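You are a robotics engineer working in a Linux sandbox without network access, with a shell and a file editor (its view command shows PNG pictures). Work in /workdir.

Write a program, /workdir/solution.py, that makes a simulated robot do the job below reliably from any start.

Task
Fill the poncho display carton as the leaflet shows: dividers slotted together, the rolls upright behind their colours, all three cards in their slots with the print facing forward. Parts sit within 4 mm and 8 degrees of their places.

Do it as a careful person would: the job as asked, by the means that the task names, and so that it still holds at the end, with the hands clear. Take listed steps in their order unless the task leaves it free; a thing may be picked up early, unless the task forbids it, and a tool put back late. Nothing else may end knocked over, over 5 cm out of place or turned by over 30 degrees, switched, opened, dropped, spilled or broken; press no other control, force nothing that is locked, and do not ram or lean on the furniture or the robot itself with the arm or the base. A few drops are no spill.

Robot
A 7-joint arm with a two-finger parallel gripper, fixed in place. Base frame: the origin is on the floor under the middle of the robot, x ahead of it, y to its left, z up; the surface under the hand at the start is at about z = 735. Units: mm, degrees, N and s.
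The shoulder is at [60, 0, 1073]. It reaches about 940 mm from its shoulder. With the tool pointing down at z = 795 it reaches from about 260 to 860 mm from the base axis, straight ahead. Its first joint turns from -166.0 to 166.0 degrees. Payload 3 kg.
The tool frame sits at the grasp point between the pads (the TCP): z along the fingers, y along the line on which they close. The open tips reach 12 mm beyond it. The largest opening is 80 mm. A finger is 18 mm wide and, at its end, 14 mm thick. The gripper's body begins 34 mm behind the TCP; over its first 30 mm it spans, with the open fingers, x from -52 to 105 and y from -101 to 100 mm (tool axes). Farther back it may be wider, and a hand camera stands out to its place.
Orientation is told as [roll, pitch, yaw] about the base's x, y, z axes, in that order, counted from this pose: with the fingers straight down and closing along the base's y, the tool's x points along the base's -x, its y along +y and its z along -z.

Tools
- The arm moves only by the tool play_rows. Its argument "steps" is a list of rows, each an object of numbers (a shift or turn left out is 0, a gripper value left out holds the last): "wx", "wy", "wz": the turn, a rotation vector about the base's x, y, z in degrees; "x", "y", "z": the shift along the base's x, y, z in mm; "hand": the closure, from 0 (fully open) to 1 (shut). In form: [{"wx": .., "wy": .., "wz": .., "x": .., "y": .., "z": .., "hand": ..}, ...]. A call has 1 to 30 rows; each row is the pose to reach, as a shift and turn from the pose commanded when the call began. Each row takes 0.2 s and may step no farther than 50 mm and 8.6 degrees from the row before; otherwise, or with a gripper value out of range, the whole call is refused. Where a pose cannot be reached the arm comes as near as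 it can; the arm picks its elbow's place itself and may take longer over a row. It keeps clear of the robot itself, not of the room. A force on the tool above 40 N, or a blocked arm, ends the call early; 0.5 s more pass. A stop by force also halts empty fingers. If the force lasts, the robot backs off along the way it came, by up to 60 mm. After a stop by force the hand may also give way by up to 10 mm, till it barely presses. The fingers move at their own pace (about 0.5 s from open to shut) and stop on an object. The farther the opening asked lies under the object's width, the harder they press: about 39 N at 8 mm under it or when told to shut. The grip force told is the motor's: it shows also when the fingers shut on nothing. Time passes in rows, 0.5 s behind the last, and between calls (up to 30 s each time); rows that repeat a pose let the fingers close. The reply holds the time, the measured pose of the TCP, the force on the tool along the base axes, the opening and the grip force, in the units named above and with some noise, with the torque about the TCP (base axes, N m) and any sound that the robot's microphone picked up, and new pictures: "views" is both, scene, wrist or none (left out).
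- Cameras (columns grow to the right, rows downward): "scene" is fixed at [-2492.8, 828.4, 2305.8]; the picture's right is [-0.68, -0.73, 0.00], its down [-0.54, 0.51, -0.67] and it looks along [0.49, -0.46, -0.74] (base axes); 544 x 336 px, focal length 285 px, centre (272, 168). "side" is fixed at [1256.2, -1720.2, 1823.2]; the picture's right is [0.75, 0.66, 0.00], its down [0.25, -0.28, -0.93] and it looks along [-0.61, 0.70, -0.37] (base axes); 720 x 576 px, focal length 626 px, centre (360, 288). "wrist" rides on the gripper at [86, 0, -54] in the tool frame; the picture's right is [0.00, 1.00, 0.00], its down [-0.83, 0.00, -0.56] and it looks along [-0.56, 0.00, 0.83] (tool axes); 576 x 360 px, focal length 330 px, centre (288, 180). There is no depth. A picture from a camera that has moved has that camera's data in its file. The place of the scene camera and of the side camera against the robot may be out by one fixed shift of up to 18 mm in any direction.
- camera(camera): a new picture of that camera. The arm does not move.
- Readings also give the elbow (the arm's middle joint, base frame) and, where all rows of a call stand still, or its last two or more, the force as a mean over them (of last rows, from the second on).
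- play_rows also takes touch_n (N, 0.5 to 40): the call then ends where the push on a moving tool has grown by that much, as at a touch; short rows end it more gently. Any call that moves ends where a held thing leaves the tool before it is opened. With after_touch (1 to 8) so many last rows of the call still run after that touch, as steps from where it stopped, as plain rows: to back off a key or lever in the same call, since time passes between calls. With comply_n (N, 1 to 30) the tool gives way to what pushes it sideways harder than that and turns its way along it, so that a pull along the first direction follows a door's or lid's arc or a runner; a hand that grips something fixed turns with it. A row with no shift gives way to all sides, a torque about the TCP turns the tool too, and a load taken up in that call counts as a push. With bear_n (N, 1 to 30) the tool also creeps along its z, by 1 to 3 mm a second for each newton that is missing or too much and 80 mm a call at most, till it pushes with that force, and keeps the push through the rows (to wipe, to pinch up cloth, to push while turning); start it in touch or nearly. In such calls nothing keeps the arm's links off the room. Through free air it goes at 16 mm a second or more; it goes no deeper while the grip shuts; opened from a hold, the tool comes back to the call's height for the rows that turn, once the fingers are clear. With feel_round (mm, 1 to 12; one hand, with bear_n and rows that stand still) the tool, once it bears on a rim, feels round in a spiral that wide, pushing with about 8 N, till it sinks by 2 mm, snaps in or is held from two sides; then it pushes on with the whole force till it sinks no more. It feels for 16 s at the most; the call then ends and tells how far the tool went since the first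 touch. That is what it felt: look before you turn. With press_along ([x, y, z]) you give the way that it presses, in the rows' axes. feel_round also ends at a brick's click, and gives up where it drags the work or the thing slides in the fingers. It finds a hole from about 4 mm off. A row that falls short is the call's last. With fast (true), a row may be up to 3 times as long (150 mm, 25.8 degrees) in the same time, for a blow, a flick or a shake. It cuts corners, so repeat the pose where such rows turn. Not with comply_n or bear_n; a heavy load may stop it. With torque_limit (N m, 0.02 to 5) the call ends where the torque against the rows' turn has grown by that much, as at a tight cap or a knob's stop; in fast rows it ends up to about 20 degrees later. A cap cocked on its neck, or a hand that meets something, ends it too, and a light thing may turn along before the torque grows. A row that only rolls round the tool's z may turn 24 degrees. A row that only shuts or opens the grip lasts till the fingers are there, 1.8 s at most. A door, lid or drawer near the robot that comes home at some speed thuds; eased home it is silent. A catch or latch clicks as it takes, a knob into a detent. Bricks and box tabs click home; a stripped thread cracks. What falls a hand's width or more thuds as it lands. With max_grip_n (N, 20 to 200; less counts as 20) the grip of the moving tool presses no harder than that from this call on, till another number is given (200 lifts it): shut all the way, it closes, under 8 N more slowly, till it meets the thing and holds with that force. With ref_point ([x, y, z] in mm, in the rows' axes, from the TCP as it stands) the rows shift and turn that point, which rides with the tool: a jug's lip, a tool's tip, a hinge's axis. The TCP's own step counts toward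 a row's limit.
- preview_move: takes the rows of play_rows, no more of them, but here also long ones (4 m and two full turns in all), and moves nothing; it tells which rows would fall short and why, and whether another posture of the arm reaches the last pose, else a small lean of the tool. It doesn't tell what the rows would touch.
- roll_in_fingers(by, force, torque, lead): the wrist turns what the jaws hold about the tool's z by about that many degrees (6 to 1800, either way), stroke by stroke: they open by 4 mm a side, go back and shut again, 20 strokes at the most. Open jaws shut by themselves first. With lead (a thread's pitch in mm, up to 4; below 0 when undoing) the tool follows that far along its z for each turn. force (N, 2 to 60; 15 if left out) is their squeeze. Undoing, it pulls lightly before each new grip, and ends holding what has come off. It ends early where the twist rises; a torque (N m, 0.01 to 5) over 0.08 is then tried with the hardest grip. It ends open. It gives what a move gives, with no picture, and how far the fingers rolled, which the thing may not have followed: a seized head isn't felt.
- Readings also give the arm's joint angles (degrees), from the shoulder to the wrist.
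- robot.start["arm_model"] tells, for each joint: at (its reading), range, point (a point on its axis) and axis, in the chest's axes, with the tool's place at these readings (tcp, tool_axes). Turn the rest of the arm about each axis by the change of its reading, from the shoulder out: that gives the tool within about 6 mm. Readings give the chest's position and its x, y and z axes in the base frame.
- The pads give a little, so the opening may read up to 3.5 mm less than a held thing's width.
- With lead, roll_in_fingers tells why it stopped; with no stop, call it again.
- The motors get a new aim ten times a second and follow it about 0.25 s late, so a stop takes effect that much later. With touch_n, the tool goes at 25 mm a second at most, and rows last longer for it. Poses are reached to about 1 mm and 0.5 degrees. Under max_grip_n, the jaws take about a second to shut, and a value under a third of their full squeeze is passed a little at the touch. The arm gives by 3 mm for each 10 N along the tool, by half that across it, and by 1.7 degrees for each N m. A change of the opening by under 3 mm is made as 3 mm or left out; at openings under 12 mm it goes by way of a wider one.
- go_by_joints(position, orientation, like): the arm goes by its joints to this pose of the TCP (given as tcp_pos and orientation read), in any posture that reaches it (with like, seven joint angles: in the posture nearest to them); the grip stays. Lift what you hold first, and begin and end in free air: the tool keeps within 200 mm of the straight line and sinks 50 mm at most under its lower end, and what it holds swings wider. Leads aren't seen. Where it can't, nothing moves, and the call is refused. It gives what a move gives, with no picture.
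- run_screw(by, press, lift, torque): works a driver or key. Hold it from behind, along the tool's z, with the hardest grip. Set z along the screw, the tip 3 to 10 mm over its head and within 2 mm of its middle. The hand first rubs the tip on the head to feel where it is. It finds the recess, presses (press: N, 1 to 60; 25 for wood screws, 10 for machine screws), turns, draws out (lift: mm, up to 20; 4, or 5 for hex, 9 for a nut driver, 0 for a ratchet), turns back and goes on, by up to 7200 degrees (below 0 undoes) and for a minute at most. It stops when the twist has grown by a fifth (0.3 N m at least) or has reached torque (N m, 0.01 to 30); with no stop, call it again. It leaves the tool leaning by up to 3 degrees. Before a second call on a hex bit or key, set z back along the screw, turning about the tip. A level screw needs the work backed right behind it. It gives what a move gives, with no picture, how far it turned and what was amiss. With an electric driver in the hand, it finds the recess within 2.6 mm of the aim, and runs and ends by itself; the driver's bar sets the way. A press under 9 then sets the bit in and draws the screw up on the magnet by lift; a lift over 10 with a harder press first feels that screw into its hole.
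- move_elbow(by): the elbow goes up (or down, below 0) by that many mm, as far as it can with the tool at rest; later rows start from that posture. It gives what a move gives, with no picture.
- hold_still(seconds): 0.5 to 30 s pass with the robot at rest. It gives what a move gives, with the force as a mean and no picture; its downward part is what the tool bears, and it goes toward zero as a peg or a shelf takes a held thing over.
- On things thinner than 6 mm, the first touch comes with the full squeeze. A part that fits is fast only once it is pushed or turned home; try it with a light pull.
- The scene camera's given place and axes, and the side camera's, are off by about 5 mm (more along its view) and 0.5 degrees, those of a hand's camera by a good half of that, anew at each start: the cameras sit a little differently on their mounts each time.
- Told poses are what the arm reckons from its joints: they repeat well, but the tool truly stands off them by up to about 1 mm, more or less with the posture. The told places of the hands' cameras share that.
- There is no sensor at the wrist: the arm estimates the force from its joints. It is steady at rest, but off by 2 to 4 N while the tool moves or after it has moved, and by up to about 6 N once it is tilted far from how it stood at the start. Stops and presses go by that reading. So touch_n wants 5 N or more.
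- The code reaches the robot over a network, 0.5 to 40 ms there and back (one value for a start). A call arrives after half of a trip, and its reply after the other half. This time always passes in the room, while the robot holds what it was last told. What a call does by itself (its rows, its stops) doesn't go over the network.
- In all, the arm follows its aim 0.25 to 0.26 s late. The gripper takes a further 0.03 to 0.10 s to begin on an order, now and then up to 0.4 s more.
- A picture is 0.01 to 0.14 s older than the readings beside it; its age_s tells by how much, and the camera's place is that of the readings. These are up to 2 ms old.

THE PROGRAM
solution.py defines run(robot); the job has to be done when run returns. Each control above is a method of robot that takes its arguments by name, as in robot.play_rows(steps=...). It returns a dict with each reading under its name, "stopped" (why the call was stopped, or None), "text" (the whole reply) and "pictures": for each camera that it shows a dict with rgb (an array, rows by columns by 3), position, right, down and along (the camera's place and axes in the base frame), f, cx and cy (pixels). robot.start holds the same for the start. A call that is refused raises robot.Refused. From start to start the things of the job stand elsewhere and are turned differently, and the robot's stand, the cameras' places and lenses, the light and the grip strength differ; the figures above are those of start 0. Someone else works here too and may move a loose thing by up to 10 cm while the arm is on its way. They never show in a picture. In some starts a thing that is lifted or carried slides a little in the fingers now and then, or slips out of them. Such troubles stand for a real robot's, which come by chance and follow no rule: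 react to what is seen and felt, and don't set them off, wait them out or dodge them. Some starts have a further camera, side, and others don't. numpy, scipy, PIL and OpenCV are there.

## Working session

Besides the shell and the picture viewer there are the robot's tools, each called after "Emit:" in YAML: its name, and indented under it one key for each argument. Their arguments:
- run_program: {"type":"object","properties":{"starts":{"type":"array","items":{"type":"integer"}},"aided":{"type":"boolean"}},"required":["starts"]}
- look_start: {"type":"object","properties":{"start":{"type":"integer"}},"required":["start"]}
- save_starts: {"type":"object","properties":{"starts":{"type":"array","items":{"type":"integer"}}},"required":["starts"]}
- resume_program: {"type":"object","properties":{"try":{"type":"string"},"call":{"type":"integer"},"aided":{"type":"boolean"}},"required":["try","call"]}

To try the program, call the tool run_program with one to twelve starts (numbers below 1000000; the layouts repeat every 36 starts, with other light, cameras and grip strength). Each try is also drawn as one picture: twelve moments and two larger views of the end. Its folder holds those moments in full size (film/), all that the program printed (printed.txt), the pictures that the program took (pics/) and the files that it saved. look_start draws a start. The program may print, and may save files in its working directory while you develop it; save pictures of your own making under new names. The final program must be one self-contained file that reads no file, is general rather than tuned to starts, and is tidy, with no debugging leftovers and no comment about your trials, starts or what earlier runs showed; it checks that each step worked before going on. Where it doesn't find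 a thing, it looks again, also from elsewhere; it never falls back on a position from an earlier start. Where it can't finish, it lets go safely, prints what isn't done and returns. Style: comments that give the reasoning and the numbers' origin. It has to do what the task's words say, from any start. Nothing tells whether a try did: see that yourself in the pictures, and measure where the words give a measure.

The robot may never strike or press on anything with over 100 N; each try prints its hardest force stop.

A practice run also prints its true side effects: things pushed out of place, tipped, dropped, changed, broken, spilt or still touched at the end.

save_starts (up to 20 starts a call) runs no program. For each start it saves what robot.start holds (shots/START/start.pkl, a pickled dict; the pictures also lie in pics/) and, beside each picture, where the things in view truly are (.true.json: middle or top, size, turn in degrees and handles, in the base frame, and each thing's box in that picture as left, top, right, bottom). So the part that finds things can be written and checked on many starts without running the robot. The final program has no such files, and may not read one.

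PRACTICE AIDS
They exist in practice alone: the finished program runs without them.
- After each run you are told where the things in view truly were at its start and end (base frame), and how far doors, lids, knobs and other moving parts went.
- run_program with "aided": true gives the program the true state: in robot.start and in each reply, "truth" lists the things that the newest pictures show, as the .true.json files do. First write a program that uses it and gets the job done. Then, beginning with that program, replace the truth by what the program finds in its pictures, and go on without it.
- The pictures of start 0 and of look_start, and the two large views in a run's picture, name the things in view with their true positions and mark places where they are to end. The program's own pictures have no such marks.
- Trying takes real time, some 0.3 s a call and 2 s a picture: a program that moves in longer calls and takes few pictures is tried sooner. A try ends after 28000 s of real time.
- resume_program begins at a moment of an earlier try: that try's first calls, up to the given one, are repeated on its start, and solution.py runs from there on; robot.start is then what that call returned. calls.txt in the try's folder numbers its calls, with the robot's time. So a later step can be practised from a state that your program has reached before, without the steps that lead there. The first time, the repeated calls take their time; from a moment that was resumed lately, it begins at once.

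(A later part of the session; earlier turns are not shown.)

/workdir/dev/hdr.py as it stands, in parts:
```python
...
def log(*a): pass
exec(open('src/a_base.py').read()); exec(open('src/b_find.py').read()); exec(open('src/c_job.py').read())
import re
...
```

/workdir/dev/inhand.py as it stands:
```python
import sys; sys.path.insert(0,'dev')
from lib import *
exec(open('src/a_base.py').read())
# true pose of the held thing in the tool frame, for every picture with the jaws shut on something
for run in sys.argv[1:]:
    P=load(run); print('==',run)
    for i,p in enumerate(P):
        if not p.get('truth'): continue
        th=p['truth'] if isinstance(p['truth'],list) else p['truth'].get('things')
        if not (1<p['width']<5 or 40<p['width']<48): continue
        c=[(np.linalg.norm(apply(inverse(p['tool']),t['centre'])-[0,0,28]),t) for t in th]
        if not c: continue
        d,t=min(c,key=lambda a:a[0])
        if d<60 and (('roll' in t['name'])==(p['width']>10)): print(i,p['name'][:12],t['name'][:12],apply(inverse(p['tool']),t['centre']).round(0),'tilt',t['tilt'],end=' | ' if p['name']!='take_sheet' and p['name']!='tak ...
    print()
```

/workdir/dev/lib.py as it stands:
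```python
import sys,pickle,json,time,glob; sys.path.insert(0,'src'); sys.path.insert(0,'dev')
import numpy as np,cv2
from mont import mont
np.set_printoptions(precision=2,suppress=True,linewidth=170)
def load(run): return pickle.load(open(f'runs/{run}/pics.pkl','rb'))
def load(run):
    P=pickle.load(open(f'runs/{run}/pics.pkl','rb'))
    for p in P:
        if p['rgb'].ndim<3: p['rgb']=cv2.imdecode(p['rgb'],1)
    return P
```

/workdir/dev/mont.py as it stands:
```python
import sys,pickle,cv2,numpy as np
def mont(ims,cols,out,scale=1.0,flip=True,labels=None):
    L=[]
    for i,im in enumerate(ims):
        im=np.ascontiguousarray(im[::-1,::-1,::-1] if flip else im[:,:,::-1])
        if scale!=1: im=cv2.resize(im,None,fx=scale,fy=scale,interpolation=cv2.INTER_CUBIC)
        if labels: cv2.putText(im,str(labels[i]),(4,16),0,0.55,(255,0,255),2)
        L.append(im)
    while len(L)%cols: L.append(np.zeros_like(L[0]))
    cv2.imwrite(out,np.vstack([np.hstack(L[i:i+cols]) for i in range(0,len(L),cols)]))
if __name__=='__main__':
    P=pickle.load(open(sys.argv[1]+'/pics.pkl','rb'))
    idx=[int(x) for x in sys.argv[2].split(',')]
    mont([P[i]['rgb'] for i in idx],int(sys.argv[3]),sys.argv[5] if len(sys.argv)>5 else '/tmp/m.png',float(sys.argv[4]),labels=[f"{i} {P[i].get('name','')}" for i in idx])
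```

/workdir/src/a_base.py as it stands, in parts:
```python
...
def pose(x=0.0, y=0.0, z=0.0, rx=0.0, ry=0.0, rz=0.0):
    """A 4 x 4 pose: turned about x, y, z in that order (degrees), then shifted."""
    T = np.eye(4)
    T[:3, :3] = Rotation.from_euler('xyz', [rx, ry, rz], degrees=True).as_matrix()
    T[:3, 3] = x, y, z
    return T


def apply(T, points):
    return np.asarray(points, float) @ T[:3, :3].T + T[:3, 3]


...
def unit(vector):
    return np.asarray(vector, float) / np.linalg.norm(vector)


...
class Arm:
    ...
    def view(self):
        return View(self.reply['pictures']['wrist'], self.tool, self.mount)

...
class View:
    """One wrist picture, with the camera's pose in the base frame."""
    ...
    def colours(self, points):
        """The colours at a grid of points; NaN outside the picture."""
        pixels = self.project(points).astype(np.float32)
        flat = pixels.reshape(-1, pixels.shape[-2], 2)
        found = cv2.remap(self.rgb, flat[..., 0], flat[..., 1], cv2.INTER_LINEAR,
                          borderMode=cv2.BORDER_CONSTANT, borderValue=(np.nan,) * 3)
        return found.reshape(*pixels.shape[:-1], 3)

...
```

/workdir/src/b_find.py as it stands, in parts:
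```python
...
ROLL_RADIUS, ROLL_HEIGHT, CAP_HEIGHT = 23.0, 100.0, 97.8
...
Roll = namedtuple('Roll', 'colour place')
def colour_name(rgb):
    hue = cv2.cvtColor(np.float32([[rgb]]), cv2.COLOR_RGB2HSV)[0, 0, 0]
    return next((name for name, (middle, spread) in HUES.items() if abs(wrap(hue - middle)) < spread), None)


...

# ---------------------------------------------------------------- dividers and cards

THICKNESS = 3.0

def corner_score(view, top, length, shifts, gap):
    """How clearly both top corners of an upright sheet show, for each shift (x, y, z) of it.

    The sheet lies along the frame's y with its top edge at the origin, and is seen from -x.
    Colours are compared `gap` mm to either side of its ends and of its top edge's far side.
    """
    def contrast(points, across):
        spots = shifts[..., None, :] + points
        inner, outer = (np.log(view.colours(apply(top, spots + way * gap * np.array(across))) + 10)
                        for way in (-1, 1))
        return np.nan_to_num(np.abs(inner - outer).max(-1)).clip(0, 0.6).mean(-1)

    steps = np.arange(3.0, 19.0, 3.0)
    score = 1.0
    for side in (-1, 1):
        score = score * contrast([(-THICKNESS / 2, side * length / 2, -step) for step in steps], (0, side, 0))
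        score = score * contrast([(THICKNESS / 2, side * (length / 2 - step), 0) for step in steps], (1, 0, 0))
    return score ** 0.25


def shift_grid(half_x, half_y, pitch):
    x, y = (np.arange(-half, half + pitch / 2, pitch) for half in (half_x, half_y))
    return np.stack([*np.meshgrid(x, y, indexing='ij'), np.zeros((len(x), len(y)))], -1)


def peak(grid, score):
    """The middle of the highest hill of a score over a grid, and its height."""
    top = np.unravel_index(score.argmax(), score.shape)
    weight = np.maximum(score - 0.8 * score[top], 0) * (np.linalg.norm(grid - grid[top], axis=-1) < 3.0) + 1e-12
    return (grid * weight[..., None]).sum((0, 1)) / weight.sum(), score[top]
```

```bash
cd /workdir && python3 dev/inhand.py 013_start3 | cut -c1-2600; sed -n '/^4[6-9] t=/,/^7[6-9] t=/p' runs/013_start3/log.txt | cut -c1-170 | sed 's/fit_sheet\///; s/insert_sheet\///'; grep -B5 -A3 "left the tool" runs/013_start3/log.txt | cut -c1-170
```

```text
== 013_start3
12 take_sheet long divider [ 1.  1. 15.] tilt 1 |* 13 check_carton long divider [-0.  1. 16.] tilt 0 | 14 enter_divide long divider [ 1.  1. 15.] tilt 4 | 15 insert_sheet long divider [-0.  1. 15.] tilt 0 | 17 take_sheet long divider [ 1.  0. 16.] tilt 1 |* 18 check_carton long divider [-0.  1. 37.] tilt 0 | 19 enter_divide long divider [ 1.  1. 38.] tilt 3 | 20 insert_sheet long divider [-4.  1. 37.] tilt 14 | 21 check_carton long divider [ 0.  2. 37.] tilt 2 | 22 enter_divide long divider [ 1.  2. 37.] tilt 4 | 23 insert_sheet long divider [ 1.  2. 37.] tilt 1 | 25 take_sheet short divide [ 0.  1. 16.] tilt 1 |* 26 check_carton short divide [ 1. -0. 15.] tilt 0 | 27 enter_divide short divide [ 1.  0. 16.] tilt 5 | 28 insert_sheet short divide [ 1.  0. 15.] tilt 0 | 30 take_sheet short divide [-0.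  1. 16.] tilt 1 |* 31 check_carton short divide [ 1.  0. 16.] tilt 0 | 32 enter_divide short divide [ 0. -0. 16.] tilt 5 | 33 insert_sheet short divide [ 1. -0. 16.] tilt 0 | 35 take_sheet short divide [ 1.  1. 16.] tilt 3 |* 36 check_carton short divide [ 2.  0. 17.] tilt 0 | 37 enter_divide short divide [ 2.  0. 16.] tilt 5 | 38 insert_sheet short divide [ 2.  0. 17.] tilt 0 | 40 check_carton yellow ponch [ 0.  0. 28.] tilt 1 | 41 fit_roll yellow ponch [ 0.  1. 28.] tilt 1 | 43 check_carton yellow ponch [ 1.  1. 28.] tilt 1 | 44 fit_roll yellow ponch [ 1.  1. 28.] tilt 1 | 49 check_carton yellow ponch [ 1.  1. 28.] tilt 0 | 50 fit_roll yellow ponch [ 0.  0. 28.] tilt 0 | 52 check_carton red poncho r [ 1.  1. 28.] tilt 0 | 53 fit_roll red poncho r [ 2.  0. 28.] tilt 0 | 55 check_carton red poncho r [ 0.  1. 29.] tilt 0 | 56 fit_roll red poncho r [ 1.  1. 28.] tilt 0 | 58 check_carton red poncho r [ 1.  0. 28.] tilt 0 | 59 fit_roll red poncho r [ 0.  1. 28.] tilt 0 | 61 check_carton blue poncho  [ 1.  1. 28.] tilt 0 | 62 fit_roll blue poncho  [ 1.  1. 28.] tilt 0 | 64 check_carton blue poncho  [ 1.  1. 28.] tilt 0 | 65 fit_roll blue poncho  [ 0.  1. 28.] tilt 0 | 67 check_carton blue poncho  [-0.  1. 29.] tilt 0 | 68 fit_roll blue poncho  [-0.  1. 29.] tilt 0 | 70 check_carton green poncho [-0.  1. 28.] tilt 0 | 71 fit_roll green poncho [ 1.  1. 28.] tilt 0 | 76 check_carton green poncho [ 1.  1. 28.] tilt 0 | 77 fit_roll green poncho [ 1.  1. 28.] tilt 0 | 
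46 t=83.4 find_sheet/look_at/go/swing  p=[-171.42  276.04  230.2 ] F=[0.2, 1.1, 0.9] w=79.9 g=0.1 q3=-4.9
47 t=84.2 find_sheet/look_at/go  p=[-171.5   276.26  217.6 ] F=[0.4, 0.1, 0.4] w=79.9 g=0.0 q3=-4.7
48 t=85.1 find_sheet/look_at/look  p=[-171.57  276.19  217.3 ] F=[0.4, 0.0, 0.4] w=79.9 g=0.1 q3=-4.7 PIC 16
## sheet long divider [-1.14  0.67  0.  ] 0.33
## grip long divider 0 90 0.00 0
49 t=86.2 take_sheet/set_jaws {'max_grip_n': 200} p=[-171.57  276.19  217.3 ] F=[0.4, 0.0, 0.4] w=22.4 g=0.0 q3=-4.7
50 t=89.1 take_sheet/go/swing  p=[-110.97  276.7   229.4 ] F=[-0.7, -1.3, -1.2] w=22.4 g=0.1 q3=4.1
51 t=90.4 take_sheet/go  p=[-110.76  276.34  108.8 ] F=[0.0, 0.9, -0.7] w=22.4 g=0.0 q3=2.4
52 t=93.7 take_sheet {'touch_n': 8} p=[-111.11  276.55   44.  ] F=[-0.4, 1.3, 0.1] w=22.4 g=0.1 q3=2.7
53 t=94.6 take_sheet/grasp/set_jaws {'max_grip_n': 40} p=[-111.75  276.62   44.1 ] F=[-2.2, 0.1, -0.8] w=3.0 g=24.5 q3=2.5
54 t=95.5 take_sheet/look  p=[-111.67  276.55   44.2 ] F=[-2.1, 0.1, -0.6] w=3.0 g=23.7 q3=2.5 PIC 17
55 t=96.7 take_sheet  p=[-111.53  276.41   60.1 ] F=[-2.3, 0.4, -1.5] w=2.6 g=24.0 q3=2.7
56 t=97.6 take_sheet  p=[-111.67  276.41   84.5 ] F=[-0.9, 1.0, -1.2] w=2.6 g=23.2 q3=3.1
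57 t=98.9 check_carton/look_at/go  p=[-111.89  276.48  230.2 ] F=[1.2, 0.3, -0.9] w=2.6 g=24.0 q3=3.5
58 t=101.3 check_carton/look_at/go/swing  p=[ -0.14 -81.78 257.3 ] F=[0.0, -0.2, 0.4] w=2.3 g=23.7 q3=-0.2
59 t=103.0 check_carton/look_at/look  p=[ -0.07 -82.98 257.4 ] F=[-0.4, -0.5, 0.3] w=2.3 g=24.0 q3=-0.3 PIC 18
## track 21 [ 0.69 -1.44] -0.23
60 t=104.7 enter_divider  p=[-26.66  -0.2  129.8 ] F=[0.3, 1.1, -1.2] w=2.3 g=23.8 q3=4.8
61 t=105.6 enter_divider/look  p=[-26.59  -0.27 129.9 ] F=[0.3, 1.4, -0.7] w=2.3 g=23.8 q3=4.8 PIC 19
62 t=109.1 enter_divider {'touch_n': 8} p=[-25.94  -3.87 102.2 ] F=[-0.8, 0.5, 0.3] w=2.3 g=24.1 q3=5.2 STOP: stopped in row 15 touch
## MISSED long divider
63 t=110.0 look  p=[-26.71  -4.65 102.2 ] F=[-0.7, 1.8, 0.3] w=2.3 g=24.3 q3=5.2 PIC 20
64 t=111.3 insert_sheet  p=[-26.45  -0.83 127.8 ] F=[-0.4, 1.5, 0.2] w=2.3 g=24.0 q3=3.2
65 t=112.4 level_on_mat/go  p=[-26.94  -0.62 230.2 ] F=[0.3, 0.7, -0.7] w=2.3 g=24.2 q3=4.6
66 t=113.8 level_on_mat/go/swing  p=[-150.2     1.47  229.9 ] F=[0.3, 0.9, -0.7] w=2.3 g=24.4 q3=6.6
67 t=115.2 level_on_mat/go  p=[-150.06    1.76   74.9 ] F=[-0.4, 1.1, -0.4] w=2.4 g=23.5 q3=6.3
68 t=117.0 level_on_mat {'touch_n': 12} p=[-149.42    1.55   64.7 ] F=[0.4, 0.5, 0.8] w=2.3 g=24.2 q3=6.1 STOP: stopped in row 6: touch
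## levelled 20.50
69 t=118.5 check_carton/look_at/go  p=[-150.55    1.68  230.3 ] F=[-0.8, 0.6, -1.2] w=2.3 g=24.3 q3=9.8
70 t=120.1 check_carton/look_at/go/swing  p=[  0.7  -83.24 257.  ] F=[-1.2, -0.2, -1.0] w=2.3 g=23.7 q3=2.5
71 t=121.0 check_carton/look_at/look  p=[  0.56 -82.81 257.5 ] F=[-1.3, -0.2, -1.0] w=2.3 g=24.1 q3=2.4 PIC 21
## track 20 [-0.24 -1.26] 0.01
72 t=122.5 enter_divider  p=[-26.56  -1.19 150.6 ] F=[-1.0, -0.3, -0.7] w=2.3 g=24.1 q3=7.0
73 t=123.4 enter_divider/look  p=[-26.49  -1.4  150.6 ] F=[-1.1, -0.2, -0.7] w=2.3 g=23.9 q3=7.0 PIC 22
74 t=127.7 enter_divider {'touch_n': 8} p=[-26.84  -0.91 102.8 ] F=[-0.4, 1.6, 0.7] w=2.3 g=24.2 q3=2.9
75 t=130.6 insert_sheet {'touch_n': 9} p=[-26.77  -0.7   68.9 ] F=[0.0, 1.1, 0.7] w=2.3 g=24.1 q3=3.1 STOP: stopped in row 11 touch
## seated long divider -6 True 0.20 [0.0, 1.1, 0.7]
76 t=131.5 look  p=[-26.7   -0.63  68.9 ] F=[0.1, 1.2, -0.5] w=2.3 g=24.1 q3=3.1 PIC 23
## roll yellow 0 [-0.12  0.92  0.  ]
193 t=308.8 fit_roll/take_roll  p=[  23.4  -279.46  120.3 ] F=[-1.0, 0.7, -0.6] w=60.4 g=0.1 q3=1.4
194 t=310.9 fit_roll/take_roll {'touch_n': 8} p=[  23.89 -279.39   77.9 ] F=[-0.4, 0.6, 1.6] w=60.4 g=0.1 q3=1.6
195 t=312.4 fit_roll/take_roll/grasp/set_jaws {'max_grip_n': 25} p=[  23.89 -279.39   78.  ] F=[-0.4, 0.5, 1.3] w=45.2 g=23.8 q3=1.5
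196 t=313.5 fit_roll/take_roll  p=[  23.54 -279.32  108.6 ] F=[-1.0, 0.8, -1.7] w=45.0 g=0.2 q3=1.8
197 t=314.2 fit_roll/check_carton/look_at/go  p=[  24.32 -279.53  112.3 ] F=[-2.0, -1.2, 8.3] w=0.0 g=17.9 q3=1.9 STOP: stopped in row 1: the held thing left the tool; th
## TROUBLE yellow roll it slipped out of the fingers
198 t=315.1 look  p=[  24.24 -279.6   112.3 ] F=[-1.9, -1.1, 7.9] w=0.0 g=17.7 q3=1.9 PIC 46
199 t=316.7 let_go/set_jaws {'max_grip_n': 200} p=[  24.24 -279.74  112.4 ] F=[-0.2, -0.9, -0.5] w=60.2 g=0.2 q3=1.9
```

```bash
cd /workdir && cp -r src /tmp/src_v2 && python3 - <<'E'
s=open('src/b_find.py').read()
a=s.index('def corner_score'); b=s.index('def shift_grid')
s=s[:a]+'''def outline_score(view, foot, sheet, shifts, gap, leaning=True):
    """How clearly the ends and the top edge of an upright sheet show, for each shift (x, y, 0) of it.

    The sheet stands along the frame's y with its foot's middle at the origin, and is seen from -x.
    Colours are compared `gap` mm to either side of each edge. With `leaning`, the shift along x
    is that of the top alone.
    """
    def contrast(points, across):
        share = np.ones_like(points)
        if leaning:
            share[:, 0] = points[:, 2] / sheet.height
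        spots = shifts[..., None, :] * share + points
        inner, outer = (np.log(view.colours(apply(foot, spots + way * gap * np.array(across))) + 10)
                        for way in (-1, 1))
        return np.nan_to_num(np.abs(inner - outer).max(-1)).clip(0, 0.6).mean(-1)

    score, free = 1.0, sheet.height - 33.0
    for side in (-1, 1):
        end = side * sheet.length / 2
        score = score * contrast(np.linspace((-THICKNESS / 2, end, sheet.height - 3),
                                             (-THICKNESS / 2, end, sheet.height - free), 10), (0, side, 0))
        score = score * contrast(np.linspace((THICKNESS / 2, end - 3 * side, sheet.height),
                                             (THICKNESS / 2, end / 2, sheet.height), 8), (1, 0, 0))
    return score ** 0.25


'''+s[b:]
a=s.index('# ---------------------------------------------------------------- dividers and cards')
s=s[:a]+'''def roll_shows(view, roll):
    """Whether the cap and the colour round it lie where they should; this also works at a flat angle."""
    sideways = 11.0 * unit(np.cross(roll.place - view.camera[:3, 3], (0, 0, 1)))
    cap, *beside = np.nan_to_num(view.colours(roll.place + [0, 0, CAP_HEIGHT] + np.outer((0, -1, 1), sideways)))
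    return all(colour_name(rgb) == roll.colour and np.ptp(cap) < 0.5 * np.ptp(rgb) for rgb in beside)


'''+s[a:]
open('src/b_find.py','w').write(s)
E
cat > dev/sheets.py <<'E'
import sys; sys.path.insert(0,'dev')
from lib import *
def log(*a): pass
exec(open('src/a_base.py').read()); exec(open('src/b_find.py').read())
import re
Sheet = namedtuple('Sheet', 'name length height stand')
S=[Sheet('long',221,56,pose(43.1*k)) for k in range(2)]+[Sheet('short',154,56,pose(43.1*k)) for k in (2,3,4)]+[Sheet('header',220,122,pose(271)),Sheet('ONE',52,66,pose(224,-55)),Sheet('NEW',52,66,pose(224,55))]
for d in sorted(glob.glob('runs/01[23]*')):
    run=d[5:]; P=load(run); L=open(f'runs/{run}/log.txt').read()
    r=np.array(re.search(r'## rack \[(.*?)\]',L)[1].split(),float)
    b0=[q for q in P if 'find_rack' in q['who']][0]['bench']
    rack=b0@pose(-155,275)@pose(*r)@pose(0.5); out=[]; ab=[]
    ms=list(re.finditer(r'PIC (\d+)\n## sheet ',L))
    for k,m in enumerate(ms[:8]):
        p=P[int(m[1])]; v=View(p,p['tool'],p['mount']); sh=S[k]
        g=shift_grid(3+sh.height/15,25,0.4); s,c=peak(g,outline_score(v,rack@sh.stand,sh,g,1.0)); out.append(f'{s[0]:.1f},{s[1]:.1f}:{c:.2f}')
        if k: sh=S[k-1]; g=shift_grid(3+sh.height/15,25,0.4); ab.append(round(float(peak(g,outline_score(v,rack@sh.stand,sh,g,1.0))[1]),2))
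    print(run,*out,'absent',ab)
for run,i,pl in (('013_start7',68,[840.61,338.11,746.35]),('013_start16',73,[879.82,293.87,746.19])):
    p=load(run)[i]; v=View(p,p['tool'],p['mount'])
    print([[int(roll_shows(v,Roll('green',np.array(pl)+[dx,dy,0]))) for dx in (-12,-8,-4,0,4,8,12)] for dy in (-8,-4,0,4,8)])
E
python3 dev/sheets.py
```

```text
012_start1 -0.1,0.8:0.48 -0.5,0.7:0.43 absent [0.08]
012_start2 0.0,-0.4:0.50 -0.2,-0.5:0.47 absent [0.06]
012_start3 0.1,-1.0:0.38 absent []
012_start4 -0.4,0.5:0.44 -0.8,0.6:0.38 -0.6,0.5:0.43 -0.7,0.5:0.42 -1.1,0.4:0.41 3.0,-0.7:0.41 absent [0.07, 0.1, 0.09, 0.11, 0.2]
012_start5 0.3,-0.8:0.56 -0.2,-0.6:0.55 -0.2,-0.7:0.56 -0.7,-0.8:0.51 -0.5,-0.5:0.46 5.7,-1.0:0.44 absent [0.07, 0.1, 0.08, 0.09, 0.2]
012_start6 -0.3,0.6:0.47 -0.5,0.1:0.47 -0.8,0.9:0.56 -0.8,0.6:0.55 -0.8,0.6:0.57 6.0,0.9:0.42 -1.5,0.6:0.60 -1.1,0.7:0.60 absent [0.08, 0.13, 0.13, 0.12, 0.2, 0.13, 0.09]
013_start13 -0.2,0.2:0.53 -0.7,0.1:0.47 -0.7,0.2:0.56 -0.5,0.1:0.49 -1.1,-0.1:0.45 -5.6,-3.5:0.40 absent [0.05, 0.08, 0.07, 0.07, 0.17]
013_start16 -0.8,0.1:0.41 -0.8,0.1:0.40 -0.8,0.3:0.47 -1.1,0.0:0.49 -1.2,0.2:0.55 absent [0.08, 0.13, 0.1, 0.11]
013_start19 0.3,0.0:0.47 -0.5,-0.2:0.43 -0.4,-0.1:0.48 -0.2,0.1:0.42 -1.0,0.0:0.43 -2.7,-2.9:0.43 absent [0.09, 0.11, 0.11, 0.11, 0.19]
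013_start3 -0.8,0.3:0.36 -1.0,0.4:0.35 -0.8,0.2:0.41 -0.9,-0.2:0.43 -0.8,-0.1:0.44 -1.1,0.2:0.33 absent [0.07, 0.11, 0.11, 0.1, 0.21]
013_start35 0.2,0.1:0.41 -0.5,-0.2:0.35 -0.1,-0.1:0.40 -1.0,-0.1:0.40 -0.9,0.2:0.38 1.7,-0.7:0.34 -2.1,0.1:0.53 -2.0,0.2:0.54 absent [0.06, 0.09, 0.07, 0.07, 0.18, 0.09, 0.07]
013_start7 -0.6,-0.0:0.44 -0.7,-0.1:0.48 -0.8,-0.4:0.51 -1.0,0.2:0.54 -1.0,-0.3:0.57 absent [0.08, 0.11, 0.09, 0.09]
[[0, 0, 0, 0, 0, 0, 0], [0, 0, 1, 1, 0, 0, 0], [0, 0, 1, 1, 0, 0, 0], [0, 0, 0, 0, 0, 0, 0], [0, 0, 0, 0, 0, 0, 0]]
[[0, 0, 0, 0, 0, 0, 0], [0, 0, 0, 0, 0, 0, 0], [0, 0, 1, 1, 0, 0, 0], [0, 0, 0, 0, 0, 0, 0], [0, 0, 0, 0, 0, 0, 0]]
```

```bash
cd /workdir && cat > /tmp/t.py <<'E'
import sys; sys.path.insert(0,'dev')
from lib import *
exec(open('src/a_base.py').read())
import re
ims=[];lab=[]
for run in ('013_start13','013_start19','013_start3','012_start6'):
    P=load(run); L=open(f'runs/{run}/log.txt').read()
    m=re.search(r'PIC (\d+)\n## sheet header',L); p=P[int(m[1])]
    r=np.array(re.search(r'## rack \[(.*?)\]',L)[1].split(),float)
    b0=[q for q in P if 'find_rack' in q['who']][0]['bench']
    foot=b0@pose(-155,275)@pose(*r)@pose(0.5)@pose(271); v=View(p,p['tool'],p['mount'])
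    y=np.r_[np.arange(125,70,-0.25),np.arange(-70,-125,-0.25)]; z=np.arange(132,-5,-0.4)
    g=np.stack(np.broadcast_arrays(-1.5,y[None],z[:,None]),-1)
    im=np.nan_to_num(v.colours(apply(foot,g))).astype(np.uint8)
    for yy in (110,80,-80,-110): im[::8,np.abs(y-yy).argmin()]=(255,0,0)
    for zz in (122,30,0): im[np.abs(z-zz).argmin(),::8]=(255,0,0)
    ims.append(im); lab.append(run)
cv2.imwrite('/tmp/m.png',np.hstack(ims)[...,::-1])
E
python3 /tmp/t.py
```

```text
(no output)
```

View /tmp/m.png

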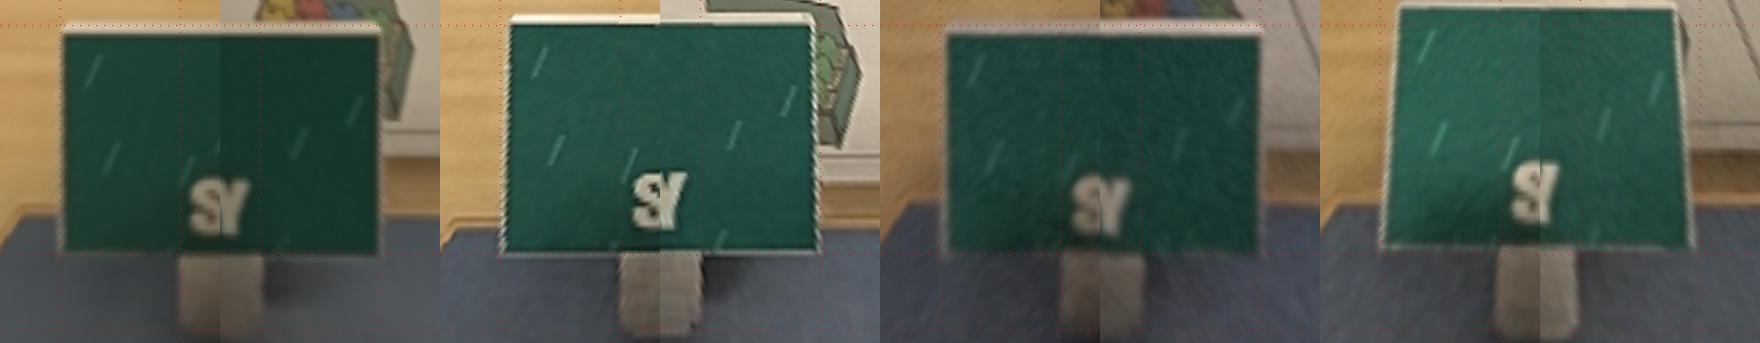

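```bash
cd /workdir && python3 - <<'E'
s=open('src/b_find.py').read()
a=s.index("    score, free = 1.0"); b=s.index("    return score ** 0.25")
s=s[:a]+'''    heights = (6.0, 26.0) if sheet.tab < sheet.length else (sheet.height - 22, sheet.height - 3)
    score = 1.0
    for side in (-1, 1):
        end, corner = side * sheet.tab / 2, side * sheet.length / 2
        score = score * contrast(np.linspace(*((-THICKNESS / 2, end, z) for z in heights), 8), (0, side, 0))
        score = score * contrast(np.linspace(*((THICKNESS / 2, part * corner, sheet.height)
                                               for part in (0.4, 0.9)), 8), (1, 0, 0))
'''+s[b:]
open('src/b_find.py','w').write(s)
s=open('dev/sheets.py').read()
s=s.replace("'name length height stand')","'name length height stand tab')").replace("for d in sorted","S=[x._replace(tab=160 if x.name=='header' else x.length) for x in S]\nfor d in sorted").replace("Sheet = namedtuple('Sheet', 'name length height stand tab')","Sheet = namedtuple('Sheet', 'name length height stand tab',defaults=[0])")
s=s[:s.index("for run,i,pl")]
open('dev/sheets.py','w').write(s)
E
python3 dev/sheets.py
```

```text
012_start1 -0.0,0.8:0.49 -0.4,0.8:0.43 absent [0.09]
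012_start2 0.2,-0.4:0.52 -0.1,-0.5:0.46 absent [0.08]
012_start3 0.2,-1.0:0.40 absent []
012_start4 -0.3,0.5:0.46 -0.7,0.6:0.40 -0.3,0.5:0.44 -0.6,0.5:0.43 -1.1,0.4:0.42 1.6,-0.0:0.50 absent [0.08, 0.09, 0.1, 0.11, 0.22]
012_start5 0.4,-0.8:0.57 -0.1,-0.7:0.55 -0.1,-0.7:0.57 -0.7,-0.8:0.52 -0.5,-0.5:0.46 2.1,-0.6:0.56 absent [0.08, 0.09, 0.1, 0.1, 0.23]
012_start6 -0.2,0.6:0.47 -0.4,0.1:0.47 -0.8,0.9:0.57 -0.8,0.6:0.56 -0.8,0.6:0.57 1.5,1.0:0.54 -1.6,0.6:0.60 -1.0,0.7:0.60 absent [0.1, 0.12, 0.15, 0.14, 0.23, 0.14, 0.1]
013_start13 -0.1,0.2:0.56 -0.6,0.1:0.49 -0.4,0.2:0.56 -0.2,0.1:0.50 -1.1,-0.1:0.46 -6.0,-0.2:0.47 absent [0.06, 0.08, 0.07, 0.07, 0.18]
013_start16 -0.7,0.1:0.42 -0.7,0.0:0.42 -0.8,0.3:0.48 -1.1,0.0:0.50 -1.2,0.2:0.56 absent [0.08, 0.1, 0.11, 0.12]
013_start19 0.4,0.0:0.48 -0.4,-0.2:0.42 -0.0,-0.1:0.49 0.0,0.1:0.44 -1.0,0.0:0.44 -2.5,-0.0:0.55 absent [0.09, 0.11, 0.13, 0.12, 0.22]
013_start3 -0.6,0.2:0.38 -0.9,0.4:0.35 -0.6,0.2:0.42 -0.9,-0.2:0.44 -0.8,-0.1:0.45 -5.8,-0.4:0.46 absent [0.09, 0.11, 0.12, 0.12, 0.24]
013_start35 0.4,0.1:0.43 -0.3,-0.2:0.37 0.2,-0.1:0.41 -0.7,-0.2:0.40 -0.8,0.3:0.38 0.8,0.2:0.49 -2.1,0.1:0.53 -2.0,0.2:0.55 absent [0.07, 0.08, 0.08, 0.08, 0.2, 0.1, 0.07]
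013_start7 -0.5,-0.0:0.46 -0.6,-0.1:0.48 -0.8,-0.4:0.51 -1.0,0.2:0.54 -0.9,-0.3:0.57 absent [0.09, 0.09, 0.1, 0.1]
```

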